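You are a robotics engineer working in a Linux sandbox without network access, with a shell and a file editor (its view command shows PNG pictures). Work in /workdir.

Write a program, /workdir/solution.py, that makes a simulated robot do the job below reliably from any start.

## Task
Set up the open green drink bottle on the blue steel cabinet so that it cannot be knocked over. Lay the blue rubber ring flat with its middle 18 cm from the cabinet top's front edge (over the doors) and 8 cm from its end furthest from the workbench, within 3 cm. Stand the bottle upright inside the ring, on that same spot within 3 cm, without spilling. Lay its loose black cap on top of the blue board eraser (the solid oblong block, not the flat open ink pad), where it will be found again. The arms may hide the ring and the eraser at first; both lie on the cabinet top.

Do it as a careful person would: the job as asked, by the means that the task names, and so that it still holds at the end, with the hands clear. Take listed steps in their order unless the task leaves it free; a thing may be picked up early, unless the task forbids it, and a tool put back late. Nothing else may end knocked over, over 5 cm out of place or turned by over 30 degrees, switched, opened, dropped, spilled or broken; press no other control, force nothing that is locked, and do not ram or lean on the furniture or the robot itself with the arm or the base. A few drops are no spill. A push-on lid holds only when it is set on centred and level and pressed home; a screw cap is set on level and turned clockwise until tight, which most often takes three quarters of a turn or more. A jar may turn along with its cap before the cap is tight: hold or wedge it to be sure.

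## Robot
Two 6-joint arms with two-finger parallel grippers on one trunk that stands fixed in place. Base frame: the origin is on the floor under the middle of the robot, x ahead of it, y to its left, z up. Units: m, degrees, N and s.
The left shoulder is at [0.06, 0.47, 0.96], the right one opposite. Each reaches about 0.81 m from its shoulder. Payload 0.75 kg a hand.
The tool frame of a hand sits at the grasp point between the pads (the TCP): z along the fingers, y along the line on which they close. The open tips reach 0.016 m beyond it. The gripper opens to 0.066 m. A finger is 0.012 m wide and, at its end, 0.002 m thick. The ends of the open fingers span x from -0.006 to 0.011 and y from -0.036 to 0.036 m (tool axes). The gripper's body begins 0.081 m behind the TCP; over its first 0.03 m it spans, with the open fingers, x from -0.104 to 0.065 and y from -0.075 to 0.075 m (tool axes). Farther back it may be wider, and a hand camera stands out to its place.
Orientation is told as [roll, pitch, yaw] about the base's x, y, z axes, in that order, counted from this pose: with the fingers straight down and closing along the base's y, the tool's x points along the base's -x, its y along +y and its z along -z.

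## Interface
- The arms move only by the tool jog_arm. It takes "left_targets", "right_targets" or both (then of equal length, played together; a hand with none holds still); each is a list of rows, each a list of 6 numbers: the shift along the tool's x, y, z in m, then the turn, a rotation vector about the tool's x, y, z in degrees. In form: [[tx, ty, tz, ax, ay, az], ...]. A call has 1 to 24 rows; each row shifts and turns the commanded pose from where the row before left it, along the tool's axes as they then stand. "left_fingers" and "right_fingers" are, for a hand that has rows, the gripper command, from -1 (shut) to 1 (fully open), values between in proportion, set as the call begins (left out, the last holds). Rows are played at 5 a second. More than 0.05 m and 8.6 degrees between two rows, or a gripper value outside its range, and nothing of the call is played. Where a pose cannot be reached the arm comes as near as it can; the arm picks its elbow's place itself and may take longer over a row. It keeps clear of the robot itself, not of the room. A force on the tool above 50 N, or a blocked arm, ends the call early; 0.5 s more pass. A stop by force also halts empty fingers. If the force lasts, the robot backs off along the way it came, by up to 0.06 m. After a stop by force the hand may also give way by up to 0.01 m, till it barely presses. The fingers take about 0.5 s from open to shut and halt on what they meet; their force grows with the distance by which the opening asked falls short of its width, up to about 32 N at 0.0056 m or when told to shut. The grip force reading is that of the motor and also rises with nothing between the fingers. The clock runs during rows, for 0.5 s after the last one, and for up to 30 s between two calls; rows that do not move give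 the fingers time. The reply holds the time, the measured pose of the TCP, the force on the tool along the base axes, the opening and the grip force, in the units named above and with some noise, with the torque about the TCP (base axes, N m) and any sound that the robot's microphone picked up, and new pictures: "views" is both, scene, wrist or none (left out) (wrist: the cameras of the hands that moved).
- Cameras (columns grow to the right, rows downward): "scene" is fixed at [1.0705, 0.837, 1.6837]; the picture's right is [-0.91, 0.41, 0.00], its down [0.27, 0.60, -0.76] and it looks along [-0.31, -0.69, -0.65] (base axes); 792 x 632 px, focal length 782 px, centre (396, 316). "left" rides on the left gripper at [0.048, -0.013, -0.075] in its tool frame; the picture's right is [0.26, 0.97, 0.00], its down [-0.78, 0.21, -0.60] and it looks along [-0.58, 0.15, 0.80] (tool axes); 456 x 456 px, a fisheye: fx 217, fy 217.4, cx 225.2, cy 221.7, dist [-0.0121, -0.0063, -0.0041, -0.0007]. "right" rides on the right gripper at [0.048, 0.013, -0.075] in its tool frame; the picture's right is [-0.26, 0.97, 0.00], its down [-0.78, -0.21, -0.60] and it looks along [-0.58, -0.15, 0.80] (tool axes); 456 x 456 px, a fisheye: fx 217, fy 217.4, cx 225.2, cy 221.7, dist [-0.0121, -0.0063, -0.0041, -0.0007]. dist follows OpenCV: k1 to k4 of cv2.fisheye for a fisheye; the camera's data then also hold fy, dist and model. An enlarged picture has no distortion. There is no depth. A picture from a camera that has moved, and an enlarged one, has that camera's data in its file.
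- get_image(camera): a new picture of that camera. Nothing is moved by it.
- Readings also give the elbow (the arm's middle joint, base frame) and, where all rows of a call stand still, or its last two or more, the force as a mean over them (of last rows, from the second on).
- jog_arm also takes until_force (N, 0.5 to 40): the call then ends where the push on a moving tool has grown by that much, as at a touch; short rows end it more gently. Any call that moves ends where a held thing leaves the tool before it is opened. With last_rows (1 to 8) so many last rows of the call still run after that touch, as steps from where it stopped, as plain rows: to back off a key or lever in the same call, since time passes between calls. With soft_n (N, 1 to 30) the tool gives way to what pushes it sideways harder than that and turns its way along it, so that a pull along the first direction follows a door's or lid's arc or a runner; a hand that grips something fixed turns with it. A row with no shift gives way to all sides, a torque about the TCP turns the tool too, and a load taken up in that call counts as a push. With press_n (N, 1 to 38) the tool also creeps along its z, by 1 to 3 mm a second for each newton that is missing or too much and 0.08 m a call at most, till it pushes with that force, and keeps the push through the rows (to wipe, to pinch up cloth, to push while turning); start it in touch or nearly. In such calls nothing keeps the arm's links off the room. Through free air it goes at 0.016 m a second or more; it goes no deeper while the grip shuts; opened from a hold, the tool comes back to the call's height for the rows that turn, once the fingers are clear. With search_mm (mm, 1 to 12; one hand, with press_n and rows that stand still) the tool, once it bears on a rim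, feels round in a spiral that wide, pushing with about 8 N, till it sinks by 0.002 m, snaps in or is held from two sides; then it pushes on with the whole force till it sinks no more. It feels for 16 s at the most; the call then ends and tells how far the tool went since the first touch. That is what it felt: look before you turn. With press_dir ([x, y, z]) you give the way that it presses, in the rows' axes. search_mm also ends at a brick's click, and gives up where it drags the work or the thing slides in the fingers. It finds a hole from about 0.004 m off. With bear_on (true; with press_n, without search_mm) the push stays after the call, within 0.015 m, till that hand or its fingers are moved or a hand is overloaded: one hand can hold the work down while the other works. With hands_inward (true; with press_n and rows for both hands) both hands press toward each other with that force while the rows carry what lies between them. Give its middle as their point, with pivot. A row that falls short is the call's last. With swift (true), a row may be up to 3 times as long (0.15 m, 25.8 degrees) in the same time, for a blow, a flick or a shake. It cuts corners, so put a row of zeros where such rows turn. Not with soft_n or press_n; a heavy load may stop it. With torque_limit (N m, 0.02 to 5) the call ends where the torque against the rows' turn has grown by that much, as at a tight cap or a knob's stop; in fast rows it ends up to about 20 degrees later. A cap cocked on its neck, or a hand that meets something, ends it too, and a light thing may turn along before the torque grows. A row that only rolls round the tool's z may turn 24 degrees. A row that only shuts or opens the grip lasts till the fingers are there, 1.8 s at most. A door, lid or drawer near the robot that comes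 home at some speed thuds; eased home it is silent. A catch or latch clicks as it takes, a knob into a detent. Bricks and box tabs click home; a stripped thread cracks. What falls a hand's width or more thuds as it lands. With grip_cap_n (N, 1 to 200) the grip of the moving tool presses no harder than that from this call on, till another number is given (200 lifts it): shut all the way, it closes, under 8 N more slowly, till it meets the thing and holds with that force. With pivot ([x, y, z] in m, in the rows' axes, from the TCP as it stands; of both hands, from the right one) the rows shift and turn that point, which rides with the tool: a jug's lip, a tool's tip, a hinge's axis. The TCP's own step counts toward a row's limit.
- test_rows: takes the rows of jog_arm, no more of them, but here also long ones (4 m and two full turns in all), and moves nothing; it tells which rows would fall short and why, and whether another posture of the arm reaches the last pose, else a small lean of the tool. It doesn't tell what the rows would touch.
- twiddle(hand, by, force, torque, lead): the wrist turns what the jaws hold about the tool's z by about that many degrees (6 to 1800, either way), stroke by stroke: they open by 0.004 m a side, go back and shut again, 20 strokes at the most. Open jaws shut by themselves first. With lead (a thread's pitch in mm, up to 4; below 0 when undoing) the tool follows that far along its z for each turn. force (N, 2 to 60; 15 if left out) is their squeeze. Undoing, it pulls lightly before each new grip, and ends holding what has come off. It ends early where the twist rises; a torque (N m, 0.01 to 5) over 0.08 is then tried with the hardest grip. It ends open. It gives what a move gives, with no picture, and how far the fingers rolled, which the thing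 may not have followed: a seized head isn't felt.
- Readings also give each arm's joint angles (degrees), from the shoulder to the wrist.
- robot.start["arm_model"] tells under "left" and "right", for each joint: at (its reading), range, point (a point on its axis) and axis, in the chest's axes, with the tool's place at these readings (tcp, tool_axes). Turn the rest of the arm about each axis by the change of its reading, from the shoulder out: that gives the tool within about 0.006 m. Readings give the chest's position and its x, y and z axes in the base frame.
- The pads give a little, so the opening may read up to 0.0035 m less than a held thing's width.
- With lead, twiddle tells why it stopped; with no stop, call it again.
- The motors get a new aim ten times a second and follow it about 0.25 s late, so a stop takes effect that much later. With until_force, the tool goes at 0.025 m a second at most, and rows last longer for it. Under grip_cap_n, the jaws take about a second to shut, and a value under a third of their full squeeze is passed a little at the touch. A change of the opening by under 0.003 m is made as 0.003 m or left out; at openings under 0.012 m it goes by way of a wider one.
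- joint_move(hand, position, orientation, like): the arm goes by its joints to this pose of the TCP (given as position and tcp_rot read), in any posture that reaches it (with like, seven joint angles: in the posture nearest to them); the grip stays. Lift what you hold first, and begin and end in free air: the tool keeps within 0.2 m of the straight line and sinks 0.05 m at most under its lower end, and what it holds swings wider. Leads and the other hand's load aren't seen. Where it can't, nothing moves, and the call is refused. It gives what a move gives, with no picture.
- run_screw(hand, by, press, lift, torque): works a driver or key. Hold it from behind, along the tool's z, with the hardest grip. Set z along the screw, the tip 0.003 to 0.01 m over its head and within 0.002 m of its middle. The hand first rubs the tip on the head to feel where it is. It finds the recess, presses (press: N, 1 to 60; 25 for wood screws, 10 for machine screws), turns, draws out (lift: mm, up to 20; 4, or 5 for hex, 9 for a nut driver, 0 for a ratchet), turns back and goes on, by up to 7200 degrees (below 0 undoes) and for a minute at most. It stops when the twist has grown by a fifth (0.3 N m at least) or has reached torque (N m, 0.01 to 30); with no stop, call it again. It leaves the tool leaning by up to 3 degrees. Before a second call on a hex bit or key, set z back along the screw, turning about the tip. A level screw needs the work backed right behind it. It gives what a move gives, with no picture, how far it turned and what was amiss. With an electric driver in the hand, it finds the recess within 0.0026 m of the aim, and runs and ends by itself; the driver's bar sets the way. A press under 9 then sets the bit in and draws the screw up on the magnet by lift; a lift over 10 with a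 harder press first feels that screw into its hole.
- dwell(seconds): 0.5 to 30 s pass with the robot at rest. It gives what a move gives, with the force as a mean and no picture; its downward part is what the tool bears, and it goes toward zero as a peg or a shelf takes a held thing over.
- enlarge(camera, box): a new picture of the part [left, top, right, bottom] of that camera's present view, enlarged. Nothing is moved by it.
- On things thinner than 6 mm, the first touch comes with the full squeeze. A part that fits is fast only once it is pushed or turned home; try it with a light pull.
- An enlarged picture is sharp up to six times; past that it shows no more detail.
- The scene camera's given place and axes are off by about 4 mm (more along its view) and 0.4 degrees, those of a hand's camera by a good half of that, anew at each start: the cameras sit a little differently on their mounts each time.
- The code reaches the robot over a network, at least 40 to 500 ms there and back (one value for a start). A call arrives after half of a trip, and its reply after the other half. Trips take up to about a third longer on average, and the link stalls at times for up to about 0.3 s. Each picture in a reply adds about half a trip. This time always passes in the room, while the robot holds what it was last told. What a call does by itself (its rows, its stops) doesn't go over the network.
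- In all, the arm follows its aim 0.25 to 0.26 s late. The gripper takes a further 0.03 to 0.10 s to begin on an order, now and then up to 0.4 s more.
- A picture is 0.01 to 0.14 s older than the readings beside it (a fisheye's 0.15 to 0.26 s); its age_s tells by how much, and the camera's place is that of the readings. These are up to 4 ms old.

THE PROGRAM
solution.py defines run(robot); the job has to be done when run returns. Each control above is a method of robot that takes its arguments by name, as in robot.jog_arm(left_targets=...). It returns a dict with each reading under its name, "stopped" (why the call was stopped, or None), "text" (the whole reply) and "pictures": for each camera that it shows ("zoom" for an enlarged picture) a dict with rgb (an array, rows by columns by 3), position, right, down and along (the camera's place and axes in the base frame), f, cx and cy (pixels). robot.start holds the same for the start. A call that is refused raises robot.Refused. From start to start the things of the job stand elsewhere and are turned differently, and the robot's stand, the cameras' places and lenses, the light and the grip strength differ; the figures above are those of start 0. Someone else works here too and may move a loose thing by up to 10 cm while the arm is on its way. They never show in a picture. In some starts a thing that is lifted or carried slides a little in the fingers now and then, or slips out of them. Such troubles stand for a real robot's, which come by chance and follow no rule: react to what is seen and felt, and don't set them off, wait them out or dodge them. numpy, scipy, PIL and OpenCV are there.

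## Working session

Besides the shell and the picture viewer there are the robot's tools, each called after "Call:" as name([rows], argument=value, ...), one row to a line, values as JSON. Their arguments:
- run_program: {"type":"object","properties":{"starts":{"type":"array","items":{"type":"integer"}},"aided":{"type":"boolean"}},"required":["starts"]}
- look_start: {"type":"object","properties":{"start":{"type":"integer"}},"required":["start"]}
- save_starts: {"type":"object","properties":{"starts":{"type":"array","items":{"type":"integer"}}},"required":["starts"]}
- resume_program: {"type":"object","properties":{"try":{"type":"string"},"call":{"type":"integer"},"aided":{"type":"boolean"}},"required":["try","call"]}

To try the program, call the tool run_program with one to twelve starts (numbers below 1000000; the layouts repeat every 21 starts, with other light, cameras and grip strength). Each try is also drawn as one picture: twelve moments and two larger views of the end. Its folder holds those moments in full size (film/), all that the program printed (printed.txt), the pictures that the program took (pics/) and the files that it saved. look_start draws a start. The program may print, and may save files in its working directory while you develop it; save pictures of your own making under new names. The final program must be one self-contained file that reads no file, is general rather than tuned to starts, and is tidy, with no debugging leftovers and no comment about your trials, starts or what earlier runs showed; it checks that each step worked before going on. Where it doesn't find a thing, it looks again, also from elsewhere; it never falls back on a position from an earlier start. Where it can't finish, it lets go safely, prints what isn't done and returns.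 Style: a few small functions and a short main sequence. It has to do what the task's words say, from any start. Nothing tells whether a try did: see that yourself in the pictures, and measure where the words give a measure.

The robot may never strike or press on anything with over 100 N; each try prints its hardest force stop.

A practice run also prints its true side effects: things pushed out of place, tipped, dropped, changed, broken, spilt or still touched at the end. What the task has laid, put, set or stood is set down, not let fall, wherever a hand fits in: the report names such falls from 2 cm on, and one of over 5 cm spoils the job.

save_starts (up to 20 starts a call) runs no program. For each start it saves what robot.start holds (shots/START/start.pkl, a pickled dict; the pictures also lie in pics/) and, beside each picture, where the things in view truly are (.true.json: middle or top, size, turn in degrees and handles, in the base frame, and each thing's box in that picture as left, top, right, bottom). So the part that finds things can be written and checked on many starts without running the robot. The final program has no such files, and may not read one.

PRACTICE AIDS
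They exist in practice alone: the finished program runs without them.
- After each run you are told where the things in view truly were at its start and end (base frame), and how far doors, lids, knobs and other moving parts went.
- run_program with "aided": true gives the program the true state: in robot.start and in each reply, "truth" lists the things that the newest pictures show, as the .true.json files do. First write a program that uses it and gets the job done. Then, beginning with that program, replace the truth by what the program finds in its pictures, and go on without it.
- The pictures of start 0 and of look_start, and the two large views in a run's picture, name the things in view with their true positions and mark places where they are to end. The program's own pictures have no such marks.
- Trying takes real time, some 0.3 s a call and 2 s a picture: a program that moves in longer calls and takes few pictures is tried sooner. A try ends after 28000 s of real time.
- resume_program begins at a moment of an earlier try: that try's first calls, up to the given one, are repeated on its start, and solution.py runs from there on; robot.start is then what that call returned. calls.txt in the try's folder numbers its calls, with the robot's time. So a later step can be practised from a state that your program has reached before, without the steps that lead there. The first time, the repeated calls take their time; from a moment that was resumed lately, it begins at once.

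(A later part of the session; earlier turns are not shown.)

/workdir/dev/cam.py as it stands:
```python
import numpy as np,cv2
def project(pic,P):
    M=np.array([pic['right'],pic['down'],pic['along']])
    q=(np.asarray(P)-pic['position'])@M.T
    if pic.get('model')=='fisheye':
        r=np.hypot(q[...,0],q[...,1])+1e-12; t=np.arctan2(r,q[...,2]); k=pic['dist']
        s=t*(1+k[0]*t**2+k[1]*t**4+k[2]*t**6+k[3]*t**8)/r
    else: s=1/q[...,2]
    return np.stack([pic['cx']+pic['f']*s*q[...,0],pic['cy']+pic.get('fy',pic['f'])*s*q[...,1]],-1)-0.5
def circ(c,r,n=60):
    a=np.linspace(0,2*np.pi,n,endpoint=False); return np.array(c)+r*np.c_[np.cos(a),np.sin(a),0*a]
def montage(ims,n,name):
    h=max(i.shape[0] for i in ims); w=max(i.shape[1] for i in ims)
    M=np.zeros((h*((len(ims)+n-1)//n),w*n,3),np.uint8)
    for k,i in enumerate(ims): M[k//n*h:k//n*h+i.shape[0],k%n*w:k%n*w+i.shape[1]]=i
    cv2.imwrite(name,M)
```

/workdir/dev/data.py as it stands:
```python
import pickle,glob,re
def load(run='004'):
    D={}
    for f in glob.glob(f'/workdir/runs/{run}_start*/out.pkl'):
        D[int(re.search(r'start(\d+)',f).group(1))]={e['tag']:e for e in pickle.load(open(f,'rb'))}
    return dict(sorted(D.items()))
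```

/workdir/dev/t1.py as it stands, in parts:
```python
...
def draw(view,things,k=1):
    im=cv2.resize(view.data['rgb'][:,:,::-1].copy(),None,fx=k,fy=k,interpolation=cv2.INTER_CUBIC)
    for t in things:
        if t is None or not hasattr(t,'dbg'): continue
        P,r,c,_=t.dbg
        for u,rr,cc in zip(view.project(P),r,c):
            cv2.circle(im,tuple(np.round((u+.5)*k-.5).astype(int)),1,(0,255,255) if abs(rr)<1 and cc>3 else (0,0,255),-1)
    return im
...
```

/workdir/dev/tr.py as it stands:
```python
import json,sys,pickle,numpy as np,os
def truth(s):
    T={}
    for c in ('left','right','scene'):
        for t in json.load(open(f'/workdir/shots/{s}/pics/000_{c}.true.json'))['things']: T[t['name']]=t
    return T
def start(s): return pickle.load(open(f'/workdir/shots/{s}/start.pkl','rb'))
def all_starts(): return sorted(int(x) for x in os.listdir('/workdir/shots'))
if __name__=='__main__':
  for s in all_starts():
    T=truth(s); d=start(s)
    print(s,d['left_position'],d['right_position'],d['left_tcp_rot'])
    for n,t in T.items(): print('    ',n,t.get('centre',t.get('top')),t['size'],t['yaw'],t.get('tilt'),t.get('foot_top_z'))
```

```bash
cd /workdir/dev; cat > src/a_vision.py <<'E'
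"""Lay the ring on its spot on the cabinet, stand the bottle in it and lay the cap on the eraser.

Things are found by matching their known outlines to picture edges, and all places are kept in the scene
camera's frame. The arms' readings are only rough, so a hand locates itself with its own camera before a grip.
"""
import cv2
import numpy as np
from scipy.spatial.transform import Rotation

UP = np.array([0.0, 0.0, 1.0])


class Trouble(Exception):
    """A step did not work out."""


# ---------------------------------------------------------------- geometry

def unit(v):
    return v / (np.linalg.norm(v, axis=-1, keepdims=True) + 1e-12)


def level(v):
    return v * [1, 1, 0]


def turn(vector):
    """The matrix of a rotation vector in degrees."""
    return Rotation.from_rotvec(vector, degrees=True).as_matrix()


def turn_vector(matrix):
    return Rotation.from_matrix(matrix).as_rotvec(degrees=True)


def grid(step, *half_ranges):
    """The points of a centred grid, as rows."""
    ticks = [np.arange(-round(half / step), round(half / step) + 1) * step for half in half_ranges]
    return np.stack(np.meshgrid(*ticks, indexing="ij"), -1).reshape(-1, len(ticks))


def subdivide(points, step):
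    parts = [np.linspace(a, b, int(np.linalg.norm((b - a)[:2]) / step) + 1, endpoint=False)
             for a, b in zip(points[:-1], points[1:])]
    return np.vstack(parts + [points[-1:]])


class Solid:
    """A profile of (outward, height) points in mm, swept round a point or a rectangular core."""

    def __init__(self, name, colour, profile, core=(0, 0)):
        self.name, self.colour = name, colour
        self.profile, self.core = np.array(profile) / 1000, np.array(core) / 1000
        self.height = self.profile[:, 1].max()
        self.radius = self.profile[:, 0].max() + np.linalg.norm(self.core)
        angles = np.radians(np.arange(2.5, 365, 5))
        outward = np.c_[np.cos(angles), np.sin(angles)]
        path = subdivide(np.c_[np.sign(outward) * self.core, outward], max(0.004, self.radius / 40))[:-1]
        rim = subdivide(self.profile, 0.004)
        plan = path[:, None, :2] + path[:, None, 2:] * rim[:, :1]
        self.mesh = np.dstack([plan, np.broadcast_to(rim[:, 1], plan.shape[:2])])
        along = np.roll(self.mesh, -1, 0) - self.mesh
        self.normals = unit(np.cross(along[:, :-1] + along[:, 1:], np.diff(self.mesh, axis=1)))
        cloud = np.random.default_rng(0).uniform(self.mesh.min((0, 1)), self.mesh.max((0, 1)), (200, 3))
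        self.body = cloud[self.distance(cloud) < 0][:40]

    def distance(self, points):
        """The signed distance of points from the surface."""
        outward = np.linalg.norm(np.maximum(np.abs(points[..., :2]) - self.core, 0), axis=-1)
        q = np.stack([outward + 1e-6, points[..., 2]], -1)[..., None, :] - self.profile[:-1]
        side = np.diff(self.profile, axis=0)
        share = np.clip((q * side).sum(-1) / (side * side).sum(-1), 0, 1)
        gap = np.linalg.norm(q - share[..., None] * side, axis=-1).min(-1)
        spanned = (q[..., 1] > 0) != (q[..., 1] > side[:, 1])
        crossed = spanned & ((q[..., 1] * side[:, 0] - q[..., 0] * side[:, 1]) * side[:, 1] > 0)
        return np.where(crossed.sum(-1) % 2, -gap, gap)

    def outline(self, eye):
        """The silhouette and crease pieces seen from an eye: middles, spans, and which lie in the foot's shadow."""
        mesh, normals = self.mesh, self.normals
        front = ((eye - mesh[:, :-1]) * normals).sum(-1) > 0
        sharp = (normals[:, :-1] * normals[:, 1:]).sum(-1) < 0.3
        i, j = np.nonzero((front[:, :-1] != front[:, 1:]) | (front[:, 1:] & sharp))
        k, m = np.nonzero(front != np.roll(front, 1, 0))
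        first = np.vstack([mesh[i, j + 1], mesh[k, m]])
        second = np.vstack([mesh[(i + 1) % len(mesh), j + 1], mesh[k, m + 1]])
        middles, spans = (first + second) / 2, second - first
        rays = middles + np.geomspace(0.004, 0.12, 14)[:, None, None] * unit(eye - middles)
        seen = (self.distance(rays).min(0) > -0.0003) & (np.linalg.norm(spans, axis=1) > 0.0012)
        return middles[seen], spans[seen], middles[seen, 2] < min(0.009, self.height - 0.005)


class Fingers:
    """The edges of the open fingers that a hand's camera sees, in the tool frame."""
    colour, height = "black", 0.0
    body = np.array([[0.003, y, z] for y in (-0.036, 0.036) for z in (0.01, 0.005, 0.0, -0.005)])
    EDGES = np.array([[(-1.4, 33, 16), (-24.9, 39.6, -50)], [(-1.4, 33, 16), (8.1, 33, 16)],
                      [(-2.3, 36.1, -15), (-16.6, 40.1, -55)], [(5.1, 36.1, -15), (11.1, 39.1, -45)],
                      [(-6.2, 40.2, -55.9), (16.8, 40.2, -55.9)], [(8.1, 36.4, 16), (18.8, 57.3, -35)]]) / 1000

    def outline(self, eye):
        edges = np.vstack([self.EDGES, self.EDGES * [1, -1, 1]])
        ends = np.linspace(edges[:, 0], edges[:, 1], 12)
        middles, spans = ((ends[1:] + ends[:-1]) / 2).reshape(-1, 3), np.diff(ends, axis=0).reshape(-1, 3)
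        return middles, spans, np.zeros(len(middles), bool)


class Group:
    """Several things taken as one rigid shape, with its origin at the first."""

    def __init__(self, things):
        self.things = [thing.moved(-things[0].place) for thing in things]
        self.colour, self.height, self.body = things[0].shape.colour, things[0].shape.height, self.things[0].body()

    def outline(self, eye):
        parts = []
        for thing in self.things:
            pieces = thing.outline(eye)
            seen = ~hidden(pieces[0], eye, [t for t in self.things if t is not thing and t.shape is not TOP])
            parts.append([piece[seen] for piece in pieces])
        return [np.concatenate(column) for column in zip(*parts)]


TUBE = np.radians(np.arange(0, 361, 15))
RING = Solid("ring", "blue", np.c_[52 + 10.8 * np.sin(TUBE), 10.7 - 10.7 * np.cos(TUBE)])
BOTTLE = Solid("bottle", "green", [
    (0, 0), (32, 0), (34.7, 1.5), (36, 3.7), (36, 47.5), (32.25, 75.4), (36, 108), (36, 138.2), (27.15, 163.8),
    (27.15, 169.5), (29.3, 169.5), (30.1, 170.7), (29.3, 172), (27.15, 172), (27.15, 187.6), (0, 187.6)])
CAP = Solid("cap", "black", [(0, 0), (29.8, 0), (29.6, 15.3), (0, 15.3)])
ERASER = Solid("eraser", "blue", [(0, 0), (3.5, 0), (3.5, 8), (5, 11), (5, 26), (4.3, 28.3), (2.5, 29.7), (0, 30)],
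               core=(21, 56))
TOP = Solid("cabinet top", "blue", [(0, -1), (1, -1), (1, 0), (0, 0)], core=(369, 219))


class Thing:
    """A shape with the place of its origin (for a solid, the middle of its foot) and its axes."""

    def __init__(self, shape, place, axes=np.eye(3)):
        self.shape, self.place, self.axes = shape, np.array(place, float), axes
        self.support = 0.0

    def at(self, height):
        return self.place + self.axes[:, 2] * height

    def middle(self):
        return self.at(self.shape.height / 2)

    def lean(self):
        return np.degrees(np.arccos(min(1.0, self.axes[2, 2])))

    def moved(self, shift, rotation=(0, 0, 0)):
        return Thing(self.shape, self.place + shift, turn(rotation) @ self.axes)

    def local(self, points):
        return (points - self.place) @ self.axes

    def body(self):
        return self.shape.body @ self.axes.T + self.place

    def distance(self, points):
        return self.shape.distance(self.local(points))

    def outline(self, eye):
        middles, spans, shadowed = self.shape.outline(self.local(eye))
        return middles @ self.axes.T + self.place, spans @ self.axes.T, shadowed


def hidden(points, eye, things):
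    """Which points the things hide from an eye."""
    covered, rays = np.zeros(len(points), bool), unit(eye - points)
    for thing in things:
        nearest = ((thing.middle() - points) * rays).sum(1)
        ways = nearest + np.linspace(-1, 1, 15)[:, None] * np.hypot(thing.shape.radius, thing.shape.height / 2)
        covered |= thing.distance(points + np.maximum(ways, 0.003)[..., None] * rays).min(0) < 0.002
    return covered


# ---------------------------------------------------------------- matching shapes to pictures

class View:
    """A picture with its camera; `valid` marks the pixels that may be used."""

    def __init__(self, picture):
        self.data = picture
        self.eye = np.array(picture["position"], float)
        self.axes = np.array([picture["right"], picture["down"], picture["along"]], float).T
        self.rgb = cv2.GaussianBlur(picture["rgb"].astype(np.float32), (0, 0), 0.8)
        self.valid = np.ones(self.rgb.shape[:2], np.float32)

    def project(self, points):
        data, q = self.data, (points - self.eye) @ self.axes
        if data.get("model") == "fisheye":
            off = np.hypot(q[..., 0], q[..., 1]) + 1e-9
            angle = np.arctan2(off, q[..., 2])
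            scale = angle * np.polyval([*data["dist"][::-1], 1], np.minimum(angle, 1.4) ** 2) / off
        else:
            scale = 1 / np.maximum(q[..., 2], 0.01)
        focal = np.array([data["f"], data.get("fy", data["f"])])
        return q[..., :2] * scale[..., None] * focal + [data["cx"] - 0.5, data["cy"] - 0.5]

    def pixel_size(self, point):
        return np.linalg.norm(point - self.eye) / self.data["f"]

    def outline(self, thing, hiders):
        """A thing's usable outline pieces: middles, picture normals, picture lengths, and which are shadowed."""
        points, spans, shadowed = thing.outline(self.eye)
        seen = (sample(self.valid, self.project(points)[None])[0] > 0.99) & ~hidden(points, self.eye, hiders)
        step = (self.project(points + spans / 2) - self.project(points - spans / 2))[seen]
        return points[seen], unit(step[:, ::-1] * [1, -1]), np.linalg.norm(step, axis=1), shadowed[seen]

    def mask(self, colour):
        red, green, blue = np.moveaxis(self.rgb + 4, 2, 0)
        masks = {"green": (green > 1.25 * red) & (green > 1.08 * blue),
                 "blue": (blue > 1.35 * red) & (blue > 1.1 * green)}
        masks["black"] = ~masks["green"] & ((blue < 1.35 * red) | (blue < 40)) & (green < 125)
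        return masks[colour] * self.valid

    def edge_field(self, blur):
        """The direction of the edge at each pixel as a doubled angle, with a length of up to one."""
        logs = np.log(self.rgb + 20)
        logs = 2 * logs - logs.mean(2, keepdims=True)
        gx, gy = cv2.Sobel(logs, -1, 1, 0) / 8, cv2.Sobel(logs, -1, 0, 1) / 8
        xx, xy, yy = (gx * gx).sum(2), (gx * gy).sum(2), (gy * gy).sum(2)
        grain = 5 * np.median((xx + yy)[self.valid > 0]) + 1e-4
        field = np.dstack([xx - yy, 2 * xy]) * (self.valid / (xx + yy + grain))[..., None]
        return cv2.GaussianBlur(field, (0, 0), blur)


def sample(image, pixels):
    """Interpolated image values at a table of pixel positions; zero outside the image."""
    pixels = np.clip(pixels, -9, 9999).astype(np.float32)
    return np.concatenate([cv2.remap(image, pixels[i:i + 30000], None, cv2.INTER_LINEAR)
                           for i in range(0, len(pixels), 30000)])


def search(view, guesses, step, shifts=np.zeros(3), rotations=np.zeros(3), hiders=()):
    """The best match of edges and colour among the guesses, each tried with rows of shifts or small rotations."""
    shifts, rotations = np.broadcast_arrays(shifts, rotations)
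    field = view.edge_field(max(0.7, 0.45 * step / view.pixel_size(guesses[0].middle())))
    mask = view.mask(guesses[0].shape.colour)
    best, best_score = guesses[0], 0.0
    for guess in guesses:
        points, normals, lengths, _ = view.outline(guess, hiders)
        if len(points) < 20:
            continue
        picks = np.searchsorted(np.cumsum(lengths), (np.arange(80) + 0.5) / 80 * lengths.sum())
        points, (nx, ny) = np.vstack([points[picks], guess.body()]), normals[picks].T
        pixels = view.project((points - guess.place) @ turn(-rotations) + guess.place + shifts[:, None])
        edges, body = sample(field, pixels[:, :80]), pixels[:, 80:]
        scores = (edges[..., 0] * (nx * nx - ny * ny) + edges[..., 1] * 2 * nx * ny).mean(1)
        scores *= 0.1 + 0.9 * (sample(mask, body).sum(1) / (sample(view.valid, body).sum(1) + 1)) ** 2
        if scores.max() > best_score:
            best, best_score = guess.moved(shifts[scores.argmax()], rotations[scores.argmax()]), scores.max()
    best.score = best_score  #DEV
    return best


def edge_offsets(view, pixels, normals, reach, shadowed):
    """For outline pixels, the way along the normal to the clearest edge nearby, and that edge's contrast."""
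    steps = np.arange(-reach - 2, reach + 2.1, 0.5)
    line = pixels[:, None] + steps[:, None] * normals[:, None]
    sideways = (normals[:, ::-1] * [1, -1])[:, None]
    colours = sum(sample(view.rgb, line + k * sideways) for k in range(-2, 3)) / 5
    change = colours[:, 2:] - colours[:, :-2]
    in_brightness = (change * unit(colours[:, 1:-1] + 8)).sum(-1) ** 2
    in_hue = np.maximum((change * change).sum(-1) - in_brightness, 0)
    slope = np.sqrt(6 * in_hue + in_brightness * ~shadowed[:, None]) * 100 / (colours.mean((1, 2))[:, None] + 30)
    steps, before, here, after = steps[2:-2], slope[:, :-2], slope[:, 1:-1], slope[:, 2:]
    merit = np.sqrt(here) * (here >= before) * (here >= after) * np.exp(-(steps / reach) ** 2)
    pick = np.arange(len(pixels)), merit.argmax(1)
    fine = (after - before)[pick] / (np.abs(2 * here - before - after)[pick] + 1e-6) / 4
    return steps[pick[1]] + np.clip(fine, -0.25, 0.25), here[pick] * (merit[pick] > 0)


def fit(view, guess, slack, reach, hiders=()):
    """Pull a thing's outline onto edges within reach. slack: the doubt in its x, y, z (m) and turns (degrees).

    The result's `support` is the share of its outline that came to lie on edges.
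    """
    slack, state, thing = np.array(slack, float), np.zeros(6), guess
    pixel = view.pixel_size(guess.middle())
    for reach_px in np.geomspace(max(reach / pixel, 3), max(0.0008 / pixel, 2), 8):
        points, normals, lengths, shadowed = view.outline(thing, hiders)
        if len(points) < 20:
            return guess.moved(0)
        pixels = view.project(points)
        offsets, contrast = edge_offsets(view, pixels, normals, reach_px, shadowed)
        motions = [*np.eye(3), *(np.radians(np.cross(axis, points - thing.place)) for axis in np.eye(3))]
        effect = np.stack([((view.project(points + 1e-5 * m) - pixels) * normals).sum(1) * 1e5
                           for m in motions], 1) * slack
        trust, step = lengths / lengths.mean() * np.clip(contrast / 6, 0, 1) ** 2, np.zeros(6)
        for spread in np.geomspace(reach_px, reach_px / 4, 5):
            weighted = effect.T * (0.2 * trust / (1 + ((offsets - effect @ step) / spread) ** 2) ** 2)
            step = np.linalg.solve(weighted @ effect + np.eye(6), weighted @ offsets - state)
        state += step
        thing = guess.moved((state * slack)[:3], (state * slack)[3:])
    on_edge = (np.abs(offsets - effect @ step) < reach_px / 2.5) & (contrast > 3)
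    thing.support = float(np.average(on_edge, weights=lengths * np.where(shadowed, 0.3, 1)))
    thing.dbg = points, offsets - effect @ step, contrast, normals  #DEV
    thing.score = getattr(guess, 'score', 0)  #DEV
    return thing
E
cat > t2.py <<'E'
from t1 import *
import tr
from multiprocessing import Pool
cv2.setNumThreads(1)
def find_top(view,z):
    spots=grid(0.02,.6,.7,0)+[.7,0,z]
    blue=sample(view.mask('blue'),view.project(spots)[None])[0]>.5
    mid=np.median(spots[blue],0)
    t=search(view,[Thing(TOP,mid,turn(UP*y)) for y in np.arange(0,180,3.)],.02,grid(.02,.26,.26,0))
    t=search(view,[t.moved(0,UP*y) for y in np.arange(-4,4.1,.5)],.004,grid(.004,.05,.05,0))
    return fit(view,t,[.01,.01,0,0,0,1],.006)
def one(s):
    d=tr.start(s);T=tr.truth(s);v=View(d['pictures']['scene']);t0=time.time()
    top=find_top(v,.9);res=[top];tt=T['steel cabinet top']
    o='%d top %s %.1f %.2f %.1fs'%(s,(top.place-tt['top'])[:2]*1e3,(np.degrees(np.arctan2(top.axes[1,0],top.axes[0,0]))-tt['yaw']+90)%180-90,top.support,time.time()-t0)
    off=top.place-tt['top'];bad=np.linalg.norm(off)>.04;sc=[]
    for n,S in (('drink bottle',BOTTLE),('ball ring',RING),('lid',CAP),('board eraser',ERASER)):
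        t=search(v,[Thing(S,top.place,turn(UP*y)) for y in (np.arange(0,180,7.5) if S is ERASER else [0])],.004,grid(.004,.36,.21,0)@top.axes.T)
        t=fit(v,t,[.01,.01,0,0,0,5*(S is ERASER)],.004);res.append(t)
        e=(t.place-off-T[n]['centre'])[:2]*1e3;bad|=np.linalg.norm(e)>14;sc.append(t.score)
        o+=' | %s %s %.2f %.2f'%(S.name,e,t.score,t.support)
    return s,o+' %.1fs'%(time.time()-t0),bad,draw(v,res),sc
if __name__=='__main__':
    R=Pool(2).map(one,tr.all_starts())
    for r in R[:3]+[r for r in R if r[2]]:print(r[1])
    print(np.sort([r[4] for r in R],0)[[0,1,2,5,40]]*100)
    B=[cv2.resize(r[3],None,fx=.7,fy=.7,interpolation=cv2.INTER_AREA) for r in R if r[2]][:6]
    if B:montage(B,3,'a.png')
E
time OMP_NUM_THREADS=1 python3 t2.py
```

```text
0 top [-20.9  -9.1] -0.4 0.67 0.8s | bottle [9.5 1.8] 0.63 0.81 | ring [12.4  3.5] 0.65 0.88 | cap [12.3  5.2] 0.67 0.87 | eraser [14.1  5.2] 0.60 0.68 5.5s
1 top [-3.2  8.6] -0.2 0.70 0.7s | bottle [ 0.8 -6.3] 0.63 0.83 | ring [ 0.7 -3.7] 0.80 0.87 | cap [ 1.3 -4.3] 0.73 0.91 | eraser [ 0.9 -5.7] 0.80 0.95 5.1s
2 top [1.4 2.5] 0.1 0.72 0.7s | bottle [-2.7 -8.3] 0.63 0.79 | ring [-1.1 -7.1] 0.71 0.86 | cap [-0.6 -6.8] 0.73 0.88 | eraser [ 0.2 -6.8] 0.74 0.57 5.4s
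0 top [-20.9  -9.1] -0.4 0.67 0.8s | bottle [9.5 1.8] 0.63 0.81 | ring [12.4  3.5] 0.65 0.88 | cap [12.3  5.2] 0.67 0.87 | eraser [14.1  5.2] 0.60 0.68 5.5s
3 top [41.8 52.8] 0.1 0.63 0.7s | bottle [122.7 -89.7] 0.03 0.32 | ring [-35.5 -40.8] 0.82 0.82 | cap [-37.2 -42.9] 0.78 0.94 | eraser [-39.1 -40.4] 0.78 0.57 5.4s
4 top [-2.2  3. ] 0.2 0.81 0.7s | bottle [ -7.4 -17.1] 0.74 0.86 | ring [ -4.1 -16.5] 0.74 0.94 | cap [ -5.5 -12.8] 0.81 0.85 | eraser [ -4.6 -13. ] 0.67 0.88 5.8s
6 top [-0.4 11.9] 0.1 0.62 0.8s | bottle [-1.  -8.7] 0.65 0.71 | ring [-0.2 -4.5] 0.72 0.80 | cap [-0.8 -8.1] 0.75 0.88 | eraser [303.9 144.8] 0.69 0.50 5.6s
10 top [42.3 31.4] -0.1 0.70 0.8s | bottle [-31.8 -33. ] 0.16 0.24 | ring [-36.8 -41.9] 0.81 0.89 | cap [-39.6 -38.7] 0.70 0.95 | eraser [-37.2 -39.3] 0.72 0.51 5.5s
14 top [-3.2  6.1] -0.1 0.69 0.7s | bottle [ -3.4 -14.2] 0.71 0.88 | ring [ -1.8 -12.7] 0.73 0.92 | cap [ -2.7 -11.4] 0.75 0.88 | eraser [ -1.7 -11.8] 0.66 0.82 5.1s
15 top [12.3 23.7] 0.6 0.59 0.7s | bottle [5.6 1.7] 0.68 0.74 | ring [-18.8 181.3] 0.19 0.24 | cap [7.3 2.6] 0.69 0.92 | eraser [6.4 3.3] 0.66 0.87 5.4s
17 top [ 1.8 21.1] -0.6 0.63 0.7s | bottle [-13.9 -19.3] 0.69 0.80 | ring [-14.1 -18. ] 0.79 0.85 | cap [-12.7 -18.1] 0.74 0.89 | eraser [-14.  -17.5] 0.70 0.56 5.2s
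19 top [-5.6 -1.6] 0.0 0.68 0.8s | bottle [ -6.8 -13.1] 0.64 0.78 | ring [ -1.9 -10.6] 0.71 0.85 | cap [-1.9 -7.5] 0.66 0.87 | eraser [-1.7 -9.1] 0.66 0.78 5.6s
23 top [53.6 56.2] 0.1 0.59 0.7s | bottle [-43.6 -42.7] 0.54 0.65 | ring [-43.9 -38.1] 0.67 0.66 | cap [-43.8 -41.8] 0.63 0.82 | eraser [-49.9 -49.4] 0.70 0.40 5.1s
26 top [-15.4 -21.4] 0.7 0.64 0.8s | bottle [ 9.3 -0.2] 0.72 0.75 | ring [14.4  3.3] 0.80 0.88 | cap [11.3  3.8] 0.82 0.90 | eraser [14.5  6.1] 0.76 0.91 5.7s
27 top [ 8.1 -3.2] 0.2 0.71 0.7s | bottle [ -4.7 -13.9] 0.72 0.73 | ring [ -1.4 -13.3] 0.70 0.86 | cap [ -3.  -11.8] 0.79 0.90 | eraser [ -1.7 -11.1] 0.64 0.93 5.4s
35 top [-15.4 -10.3] -0.5 0.77 0.7s | bottle [ 2.8 -2.8] 0.65 0.77 | ring [10.5 -1.2] 0.73 0.68 | cap [9.9 3.7] 0.75 0.88 | eraser [15.5  2.2] 0.64 0.82 5.4s
37 top [18.8 45.4] -1.1 0.52 0.8s | bottle [-18.1 -21. ] 0.68 0.76 | ring [-22.2 -20.1] 0.70 0.80 | cap [-17.4 -21.6] 0.65 0.92 | eraser [-22.6 -21.5] 0.78 0.76 5.4s
39 top [ 4.4 -1.5] 2.5 0.25 0.8s | bottle [-6.2 -5.7] 0.62 0.74 | ring [-1.5 -3.2] 0.62 0.88 | cap [-3.8 -2.1] 0.63 0.88 | eraser [351.4 183.8] 0.48 0.40 5.6s
40 top [38.7 43.5] 0.1 0.64 0.8s | bottle [123.2 -87.3] 0.03 0.31 | ring [-34.2 -49.7] 0.86 0.85 | cap [-34.8 -47.8] 0.85 0.90 | eraser [-34.8 -48.8] 0.71 0.84 5.8s
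45 top [0.9 9.1] 0.3 0.68 0.8s | bottle [ -3.5 -14.9] 0.68 0.82 | ring [  0.6 -10.7] 0.73 0.87 | cap [ -2.8 -11.3] 0.69 0.90 | eraser [ -1.7 -10.5] 0.76 0.62 5.8s
46 top [ 9.5 -1.1] 0.0 0.69 0.8s | bottle [ 3.4 -5.8] 0.62 0.59 | ring [ 3.5 -4.3] 0.64 0.80 | cap [ 2.9 -3.8] 0.76 0.91 | eraser [351.4 171.7] 0.59 0.67 5.9s
50 top [-11.4 -16.5] 0.4 0.72 0.8s | bottle [12.   2.6] 0.71 0.86 | ring [14.6  3.3] 0.70 0.88 | cap [14.   5.6] 0.76 0.86 | eraser [14.1  4.7] 0.75 0.75 5.4s
55 top [-18.4  -3.3] -0.3 0.63 0.7s | bottle [10.5  3.3] 0.73 0.87 | ring [15.2  3.4] 0.78 0.75 | cap [13.5  5. ] 0.77 0.91 | eraser [17.3  6.8] 0.72 0.88 5.4s
58 top [4.  5.2] -0.1 0.67 0.8s | bottle [ 1.8 -4.1] 0.71 0.79 | ring [-10.1  11.6] 0.49 0.25 | cap [ 4.3 -2.8] 0.71 0.90 | eraser [ 4.1 -5.9] 0.67 0.72 5.3s
60 top [-2.9 -1.2] -0.3 0.74 0.8s | bottle [ -4.  -12.8] 0.65 0.82 | ring [ -3.1 -13. ] 0.66 0.94 | cap [-2.3 -9.5] 0.71 0.87 | eraser [358.2 180.8] 0.56 0.75 5.0s
67 top [ 5.  10.9] 0.0 0.78 0.8s | bottle [ 3.1 -3.8] 0.67 0.68 | ring [ 2.9 -1.3] 0.60 0.86 | cap [ 3.8 -2.6] 0.63 0.85 | eraser [356.9 165.2] 0.56 0.47 5.2s
71 top [-31.6  -5.1] -0.4 0.65 0.7s | bottle [10.3  6.4] 0.73 0.76 | ring [11.6  6. ] 0.83 0.72 | cap [12.6  8. ] 0.77 0.94 | eraser [13.2  7. ] 0.78 0.88 5.1s
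73 top [38.5 49.3] -0.2 0.62 0.8s | bottle [-37.3 -23.9] 0.20 0.31 | ring [-42.3 -36.6] 0.69 0.83 | cap [-41.9 -39.5] 0.72 0.92 | eraser [351.5 127.8] 0.67 0.78 5.2s
75 top [26.3 41.4] -1.1 0.65 0.8s | bottle [109.1 -35.8] 0.03 0.27 | ring [-33.9 -40.8] 0.74 0.79 | cap [-32.2 -39.2] 0.83 0.94 | eraser [-32.2 -43.3] 0.78 0.63 5.4s
76 top [49.8 60.3] -0.5 0.81 0.7s | bottle [-10.6  14.4] 0.17 0.30 | ring [-45.5 -35.6] 0.70 0.48 | cap [-41.8 -36.9] 0.61 0.97 | eraser [-44.1 -39.1] 0.63 0.69 5.2s
77 top [-14.  -10.8] -0.6 0.65 0.8s | bottle [11.1  7.7] 0.69 0.78 | ring [11.9  4.9] 0.83 0.79 | cap [12.8  8. ] 0.71 0.97 | eraser [13.1  7.1] 0.73 0.91 5.6s
78 top [12.   8.5] 0.5 0.62 0.8s | bottle [-3.8  1.8] 0.65 0.84 | ring [-15.2  14.9] 0.25 0.23 | cap [-1.3  2.5] 0.74 0.90 | eraser [-0.8  3.4] 0.71 0.92 5.3s
[[ 3.1 19.2 61.  47.9]
 [ 3.2 25.4 62.7 55.7]
 [ 3.3 48.9 62.9 56.1]
 [20.2 62.2 63.2 59. ]
 [67.2 71.  72.2 69.5]]
real	3m37.771s
user	6m8.622s
sys	0m58.275s
```

```bash
cd /workdir/dev; python3 - <<'E'
from t1 import *
import tr
obs={'FL':{0:(234,234),3:(110,203),16:(202,251),12:(202,278),8:(307,383)},'FR':{0:(386,86),3:(361,163),16:(395,191),12:(422,161)},'BL':{0:(111,208),16:(158,220),12:(133,226),8:(188,379)}}
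for k,o in obs.items():
    A=np.zeros((3,3));b=np.zeros(3)
    for s,(u,w) in o.items():
        v=View(tr.start(s)['pictures']['scene']);t=tr.truth(s)['steel cabinet top'];top=Thing(TOP,t['top'],turn(UP*(t['yaw']+180)))
        d=unit(v.axes@[(u-396)/v.data['f'],(w-316)/v.data['f'],1])@top.axes;e=top.local(v.eye);P=np.eye(3)-np.outer(d,d);A+=P;b+=P@e
    print(k,np.linalg.solve(A,b)*1e3)
L={}
for s in range(20):
    T=tr.truth(s);t=T['steel cabinet top'];top=Thing(TOP,t['top'],turn(UP*(t['yaw']+180)))
    for n in T:
        if 'centre' in T[n]:L.setdefault(n,[]).append(top.local(np.array(T[n]['centre'])))
    L.setdefault('rs',[]).append(top.local(np.array([.06,-.47,.96])));L.setdefault('ls',[]).append(top.local(np.array([.06,.47,.96])))
for n in L:print(n,np.min(L[n],0)*1e3,np.max(L[n],0)*1e3)
C=[]
for s in tr.all_starts():
    T=tr.truth(s);t=T['steel cabinet top'];top=Thing(TOP,t['top'],turn(UP*(t['yaw']+180)))
    e=top.local(tr.start(s)['pictures']['scene']['position'])-[-.29,.04,0];C.append([np.degrees(np.arctan2(e[1],e[0])),np.degrees(np.arcsin(e[2]/np.linalg.norm(e))),np.linalg.norm(e)*100,t['top'][2]*1e3])
    if s>20:
        T0=tr.truth(s%21);d=max(np.abs(np.array(T[n].get('centre',T[n].get('top')))-T0[n].get('centre',T0[n].get('top')))[:2].max() for n in T)
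        if d>.002 or any(T[n]['size']!=T0[n]['size'] or T[n].get('tilt') for n in T):print(s,'differs',d,[(T[n]['size'],T[n].get('tilt')) for n in T])
print(np.percentile(C,[0,10,50,90,100],axis=0))
E
```

```text
FL [184.8 -73.9 355.7]
FR [-169.8  -67.2  357.2]
BL [ 182.1 -225.5  347.2]
ball ring [-320.4 -107.4   10. ] [-214.5  -64.3   11. ]
drink bottle [-344.   159.7   93. ] [-294.4  192.6   94. ]
lid [-211.4  180.1    7. ] [-208.3  183.8    8. ]
board eraser [-147.7  -26.9   14. ] [-48.  126.9  15. ]
rs [-1019.8    -3.2    52. ] [-876.5  125.8   69. ]
ls [-381.4  656.8   52. ] [-229.   813.2   69. ]Traceback (most recent call last):
  File "<stdin>", line 22, in <module>
  File "<stdin>", line 22, in <genexpr>
KeyError: 'index card'
```

```bash
cd /workdir/dev; python3 - <<'E'
import pickle,numpy as np
for s in (0,1,3,4,5,7,8,10,12,13,15,16):
    L=pickle.load(open(f'../runs/004_start{s}/log.pkl','rb'))
    print(s,' '.join('%s%d,%d(%d)'%(l[0][0],l[10][4],l[10][5],np.linalg.norm(l[4])) for l in L),[l[11] for l in L if l[11]])
from t1 import *
import tr
C=[]
for s in tr.all_starts():
    T=tr.truth(s);t=T['steel cabinet top'];top=Thing(TOP,t['top'],turn(UP*(t['yaw']+180)))
    e=top.local(tr.start(s)['pictures']['scene']['position'])-[-.29,.04,0];C.append([np.degrees(np.arctan2(e[1],e[0])),np.degrees(np.arcsin(e[2]/np.linalg.norm(e))),np.linalg.norm(e)*100,t['top'][2]*1e3])
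    if s>20:
        T0=tr.truth(s%21);d=max(np.abs(np.array(T[n].get('centre',T[n].get('top')))-T0[n].get('centre',T0[n].get('top')))[:2].max() for n in T if n in T0)
        if d>.002 or any(T[n]['size']!=T0[n]['size'] or T[n].get('tilt') for n in T if n in T0):print(s,'differs',d)
print(np.percentile(C,[0,10,50,90,100],axis=0))
E
```

```text
0 l-2,92(2) r0,30(9) r15,20(12) r15,19(1) r12,31(13) r175,22(29) r174,27(39) r175,28(19) r175,32(32) l12,45(1) l107,3(4) l115,3(1) []
1 l-1,92(3) r0,34(6) r8,32(10) r7,33(2) r8,36(15) r84,3(113) r175,21(34) r175,23(9) r175,29(41) l-9,44(1) l139,6(2) l149,6(2) []
3 l-1,92(2) r0,31(4) r16,19(7) r15,19(2) r12,32(13) r174,22(25) r175,27(51) r175,29(17) r175,32(36) l21,47(1) l58,3(6) l63,2(1) []
4 l-1,92(2) r1,29(5) r13,20(7) r14,20(0) r12,30(14) r175,25(16) r175,29(49) r175,31(11) r175,34(17) l20,46(2) l59,3(5) l62,3(0) []
5 l-2,92(3) r0,32(6) r11,25(9) r9,25(2) r10,34(14) r175,22(26) r175,26(40) r175,27(10) r174,32(29) l11,45(1) l138,6(5) l147,6(0) []
7 l-1,92(2) r0,31(2) r12,22(5) r13,22(2) r10,32(15) r78,3(108) r175,20(40) r174,23(12) r175,29(39) l1,44(1) l70,3(3) l85,2(2) []
8 l-1,92(2) r1,31(1) r11,23(4) r12,23(2) r10,33(13) r89,3(114) r175,19(41) r175,23(10) r176,28(30) l-3,44(1) l89,3(2) l107,3(3) []
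10 l-1,92(2) r0,30(1) r15,20(4) r14,19(2) r11,31(11) r174,25(15) r175,30(39) r175,31(20) r174,33(31) l27,50(1) l82,3(6) l88,2(0) []
12 l-2,92(3) r0,36(5) r6,37(4) r6,37(4) r8,39(14) r175,23(14) r176,24(18) r175,24(3) r175,24(91) l-4,43(1) l109,4(5) l121,4(2) []
13 l-1,92(1) r0,33(6) r9,30(7) r8,30(8) r8,36(9) r174,23(25) r175,25(73) r176,27(49) r175,29(42) l20,47(3) l21,7(2) l18,7(1) []
15 l-2,92(2) r0,30(6) r12,22(10) r11,22(1) r12,31(14) r175,23(25) r175,28(51) r175,29(17) r175,33(30) l10,45(1) l139,5(5) l144,6(0) []
16 l-2,92(3) r0,30(11) r12,23(17) r12,23(1) r11,31(16) r67,4(123) r175,22(34) r174,23(10) r175,29(42) l-2,44(1) l145,8(3) l150,7(2) []
[[ -5.9  31.  116.  891. ]
 [  2.7  34.6 124.8 893. ]
 [ 18.   42.2 127.7 900. ]
 [ 45.9  51.4 162.2 906.2]
 [ 74.2  57.5 202.8 908. ]]
```

```bash
cd /workdir/dev; python3 - <<'E'
s=open('src/a_vision.py').read()
# colour probe points
s=s.replace('''    """A profile of (outward, height) points in mm, swept round a point or a rectangular core."""

    def __init__(self, name, colour, profile, core=(0, 0)):''','''    """A profile of (outward, height) points in mm, swept round a point or a rectangular core.

    The `probes` are swept likewise and give the points that must show the solid's colour.
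    """

    def __init__(self, name, colour, profile, probes, core=(0, 0)):''')
a=s.index("        rim = subdivide(self.profile");b=s.index("    def distance(self, points):\n        \"\"\"The signed")
s=s[:a]+'''        self.mesh = sweep(path, subdivide(self.profile, 0.004))
        along = np.roll(self.mesh, -1, 0) - self.mesh
        self.normals = unit(np.cross(along[:, :-1] + along[:, 1:], np.diff(self.mesh, axis=1)))
        stations = spread_evenly(np.linalg.norm(along[:, 1], axis=1), 48 // len(probes))
        self.probes = sweep(path[stations], np.array(probes) / 1000).reshape(-1, 3)

'''+s[b:]
s=s.replace('''class Solid:''','''def sweep(path, profile):
    """Points of an (outward, height) profile at each (x, y, outward x, outward y) station of a path."""
    plan = path[:, None, :2] + path[:, None, 2:] * profile[:, :1]
    return np.dstack([plan, np.broadcast_to(profile[:, 1], plan.shape[:2])])


def spread_evenly(lengths, count):
    """Indices of `count` pieces that lie evenly along a line made of pieces of these lengths."""
    return np.searchsorted(np.cumsum(lengths), (np.arange(count) + 0.5) / count * lengths.sum())


class Solid:''')
s=s.replace("np.searchsorted(np.cumsum(lengths), (np.arange(80) + 0.5) / 80 * lengths.sum())","spread_evenly(lengths, 80)")
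s=s.replace("    body = np.array([[0.003","    probes = np.array([[0.003")
s=s.replace("self.colour, self.height, self.body = things[0].shape.colour, things[0].shape.height, self.things[0].body()","self.colour, self.height = things[0].shape.colour, things[0].shape.height\n        self.probes = self.things[0].placed(things[0].shape.probes)")
s=s.replace("guess.body()","guess.placed(guess.shape.probes)")
s=s.replace('''    def body(self):
        return self.shape.body @ self.axes.T + self.place
''','''    def placed(self, points):
        return points @ self.axes.T + self.place

    def carried(self, before, after):
        """Where this thing gets to if it moves rigidly with another that goes from `before` to `after`."""
        return Thing(self.shape, after.placed(before.local(self.place)), after.axes @ before.axes.T @ self.axes)
''')
s=s.replace("return middles @ self.axes.T + self.place, spans","return self.placed(middles), spans")
a=s.index('RING = Solid');b=s.index('class Thing')
s=s[:a]+'''RING = Solid("ring", "blue", np.c_[52 + 10.8 * np.sin(TUBE), 10.7 - 10.7 * np.cos(TUBE)], [(52, 18)])
BOTTLE = Solid("bottle", "green", [
    (0, 0), (32, 0), (34.7, 1.5), (36, 3.7), (36, 47.5), (32.25, 75.4), (36, 108), (36, 138.2), (27.15, 163.8),
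    (27.15, 169.5), (29.3, 169.5), (30.1, 170.7), (29.3, 172), (27.15, 172), (27.15, 187.6), (0, 187.6)],
    [(28, 20), (28, 100), (28, 140), (18, 182)])
CAP = Solid("cap", "black", [(0, 0), (29.8, 0), (29.6, 15.3), (0, 15.3)], [(26, 8), (12, 8)])
ERASER = Solid("eraser", "blue", [(0, 0), (3.5, 0), (3.5, 8), (5, 11), (5, 26), (4.3, 28.3), (2.5, 29.7), (0, 30)],
               [(0, 30), (5, 30)], core=(21, 56))
TOP = Solid("cabinet top", "blue", [(0, -1), (1, -1), (1, 0), (0, 0)], [(-10, 0)], core=(369, 219))


'''+s[b:]
a=s.index('    field = view.edge_field(max');b=s.index('    best, best_score = guesses[0]')
s=s[:a]+'''    mask = view.mask(guesses[0].shape.colour)
    field = view.edge_field() * cv2.dilate(mask, np.ones((5, 5)))[..., None]
    field = cv2.GaussianBlur(field, (0, 0), max(0.7, 0.45 * step / view.pixel_size(guesses[0].middle())))
    maps = np.dstack([field, mask, view.valid])
'''+s[b:]
a=s.index('        edges, body = sample');b=s.index('        if scores.max() > best_score')
s=s[:a]+'''        edges, probes = np.split(sample(maps, pixels), [80], axis=1)
        scores = (edges[..., 0] * (nx * nx - ny * ny) + edges[..., 1] * 2 * nx * ny).sum(1)
        scores /= 20 + 0.75 * edges[..., 3].sum(1)
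        scores *= 0.1 + 0.9 * (probes[..., 2].sum(1) / (probes[..., 3].sum(1) + 1)) ** 2
'''+s[b:]
s=s.replace("def edge_field(self, blur):","def edge_field(self):").replace('''        field = np.dstack([xx - yy, 2 * xy]) * (self.valid / (xx + yy + grain))[..., None]
        return cv2.GaussianBlur(field, (0, 0), blur)
''','''        return np.dstack([xx - yy, 2 * xy]) * (self.valid / (xx + yy + grain))[..., None]
''')
s=s.replace('''    def outline(self, thing, hiders):''','''    def blank(self, corners):
        """Leave out the pixels that a convex body with these corners covers."""
        hull = cv2.convexHull(np.clip(self.project(corners), -20000, 20000).astype(np.int32))
        cv2.polylines(cv2.fillConvexPoly(self.valid, hull, 0), [hull], True, 0, 7)

    def outline(self, thing, hiders):''')
open('src/a_vision.py','w').write(s)
E
cat > t3.py <<'E'
from t1 import *
F=pickle.load(open('fits.pkl','rb')) if 0 else None
D=load();ims=[]
for s in (3,7,10,13):
    d=D[s];T=d['scene']['truth']['board eraser'];v=View(d['z board eraser']['pic'])
    t=search(v,[Thing(ERASER,np.array(T['centre'])-[0,0,.015],turn(UP*T['yaw']))],.0015,grid(.0015,.03,.03,.02))
    t=fit(v,t,[.01,.01,.01,0,0,2],.002);print(t.support,t.score)
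    u=v.project(t.middle()).astype(int);im=cv2.copyMakeBorder(draw(v,[t]),300,300,300,300,0)
    ims.append(im[u[1]+70:u[1]+530,u[0]+50:u[0]+550])
montage(ims,4,'a.png')
E
python3 t3.py
```

```text
0.768046166122838 0.7089170129828928
0.8737199988703229 0.6290032504443039
0.6691171861050237 0.6586881718503271
0.8535976866904167 0.5553925413162658
```

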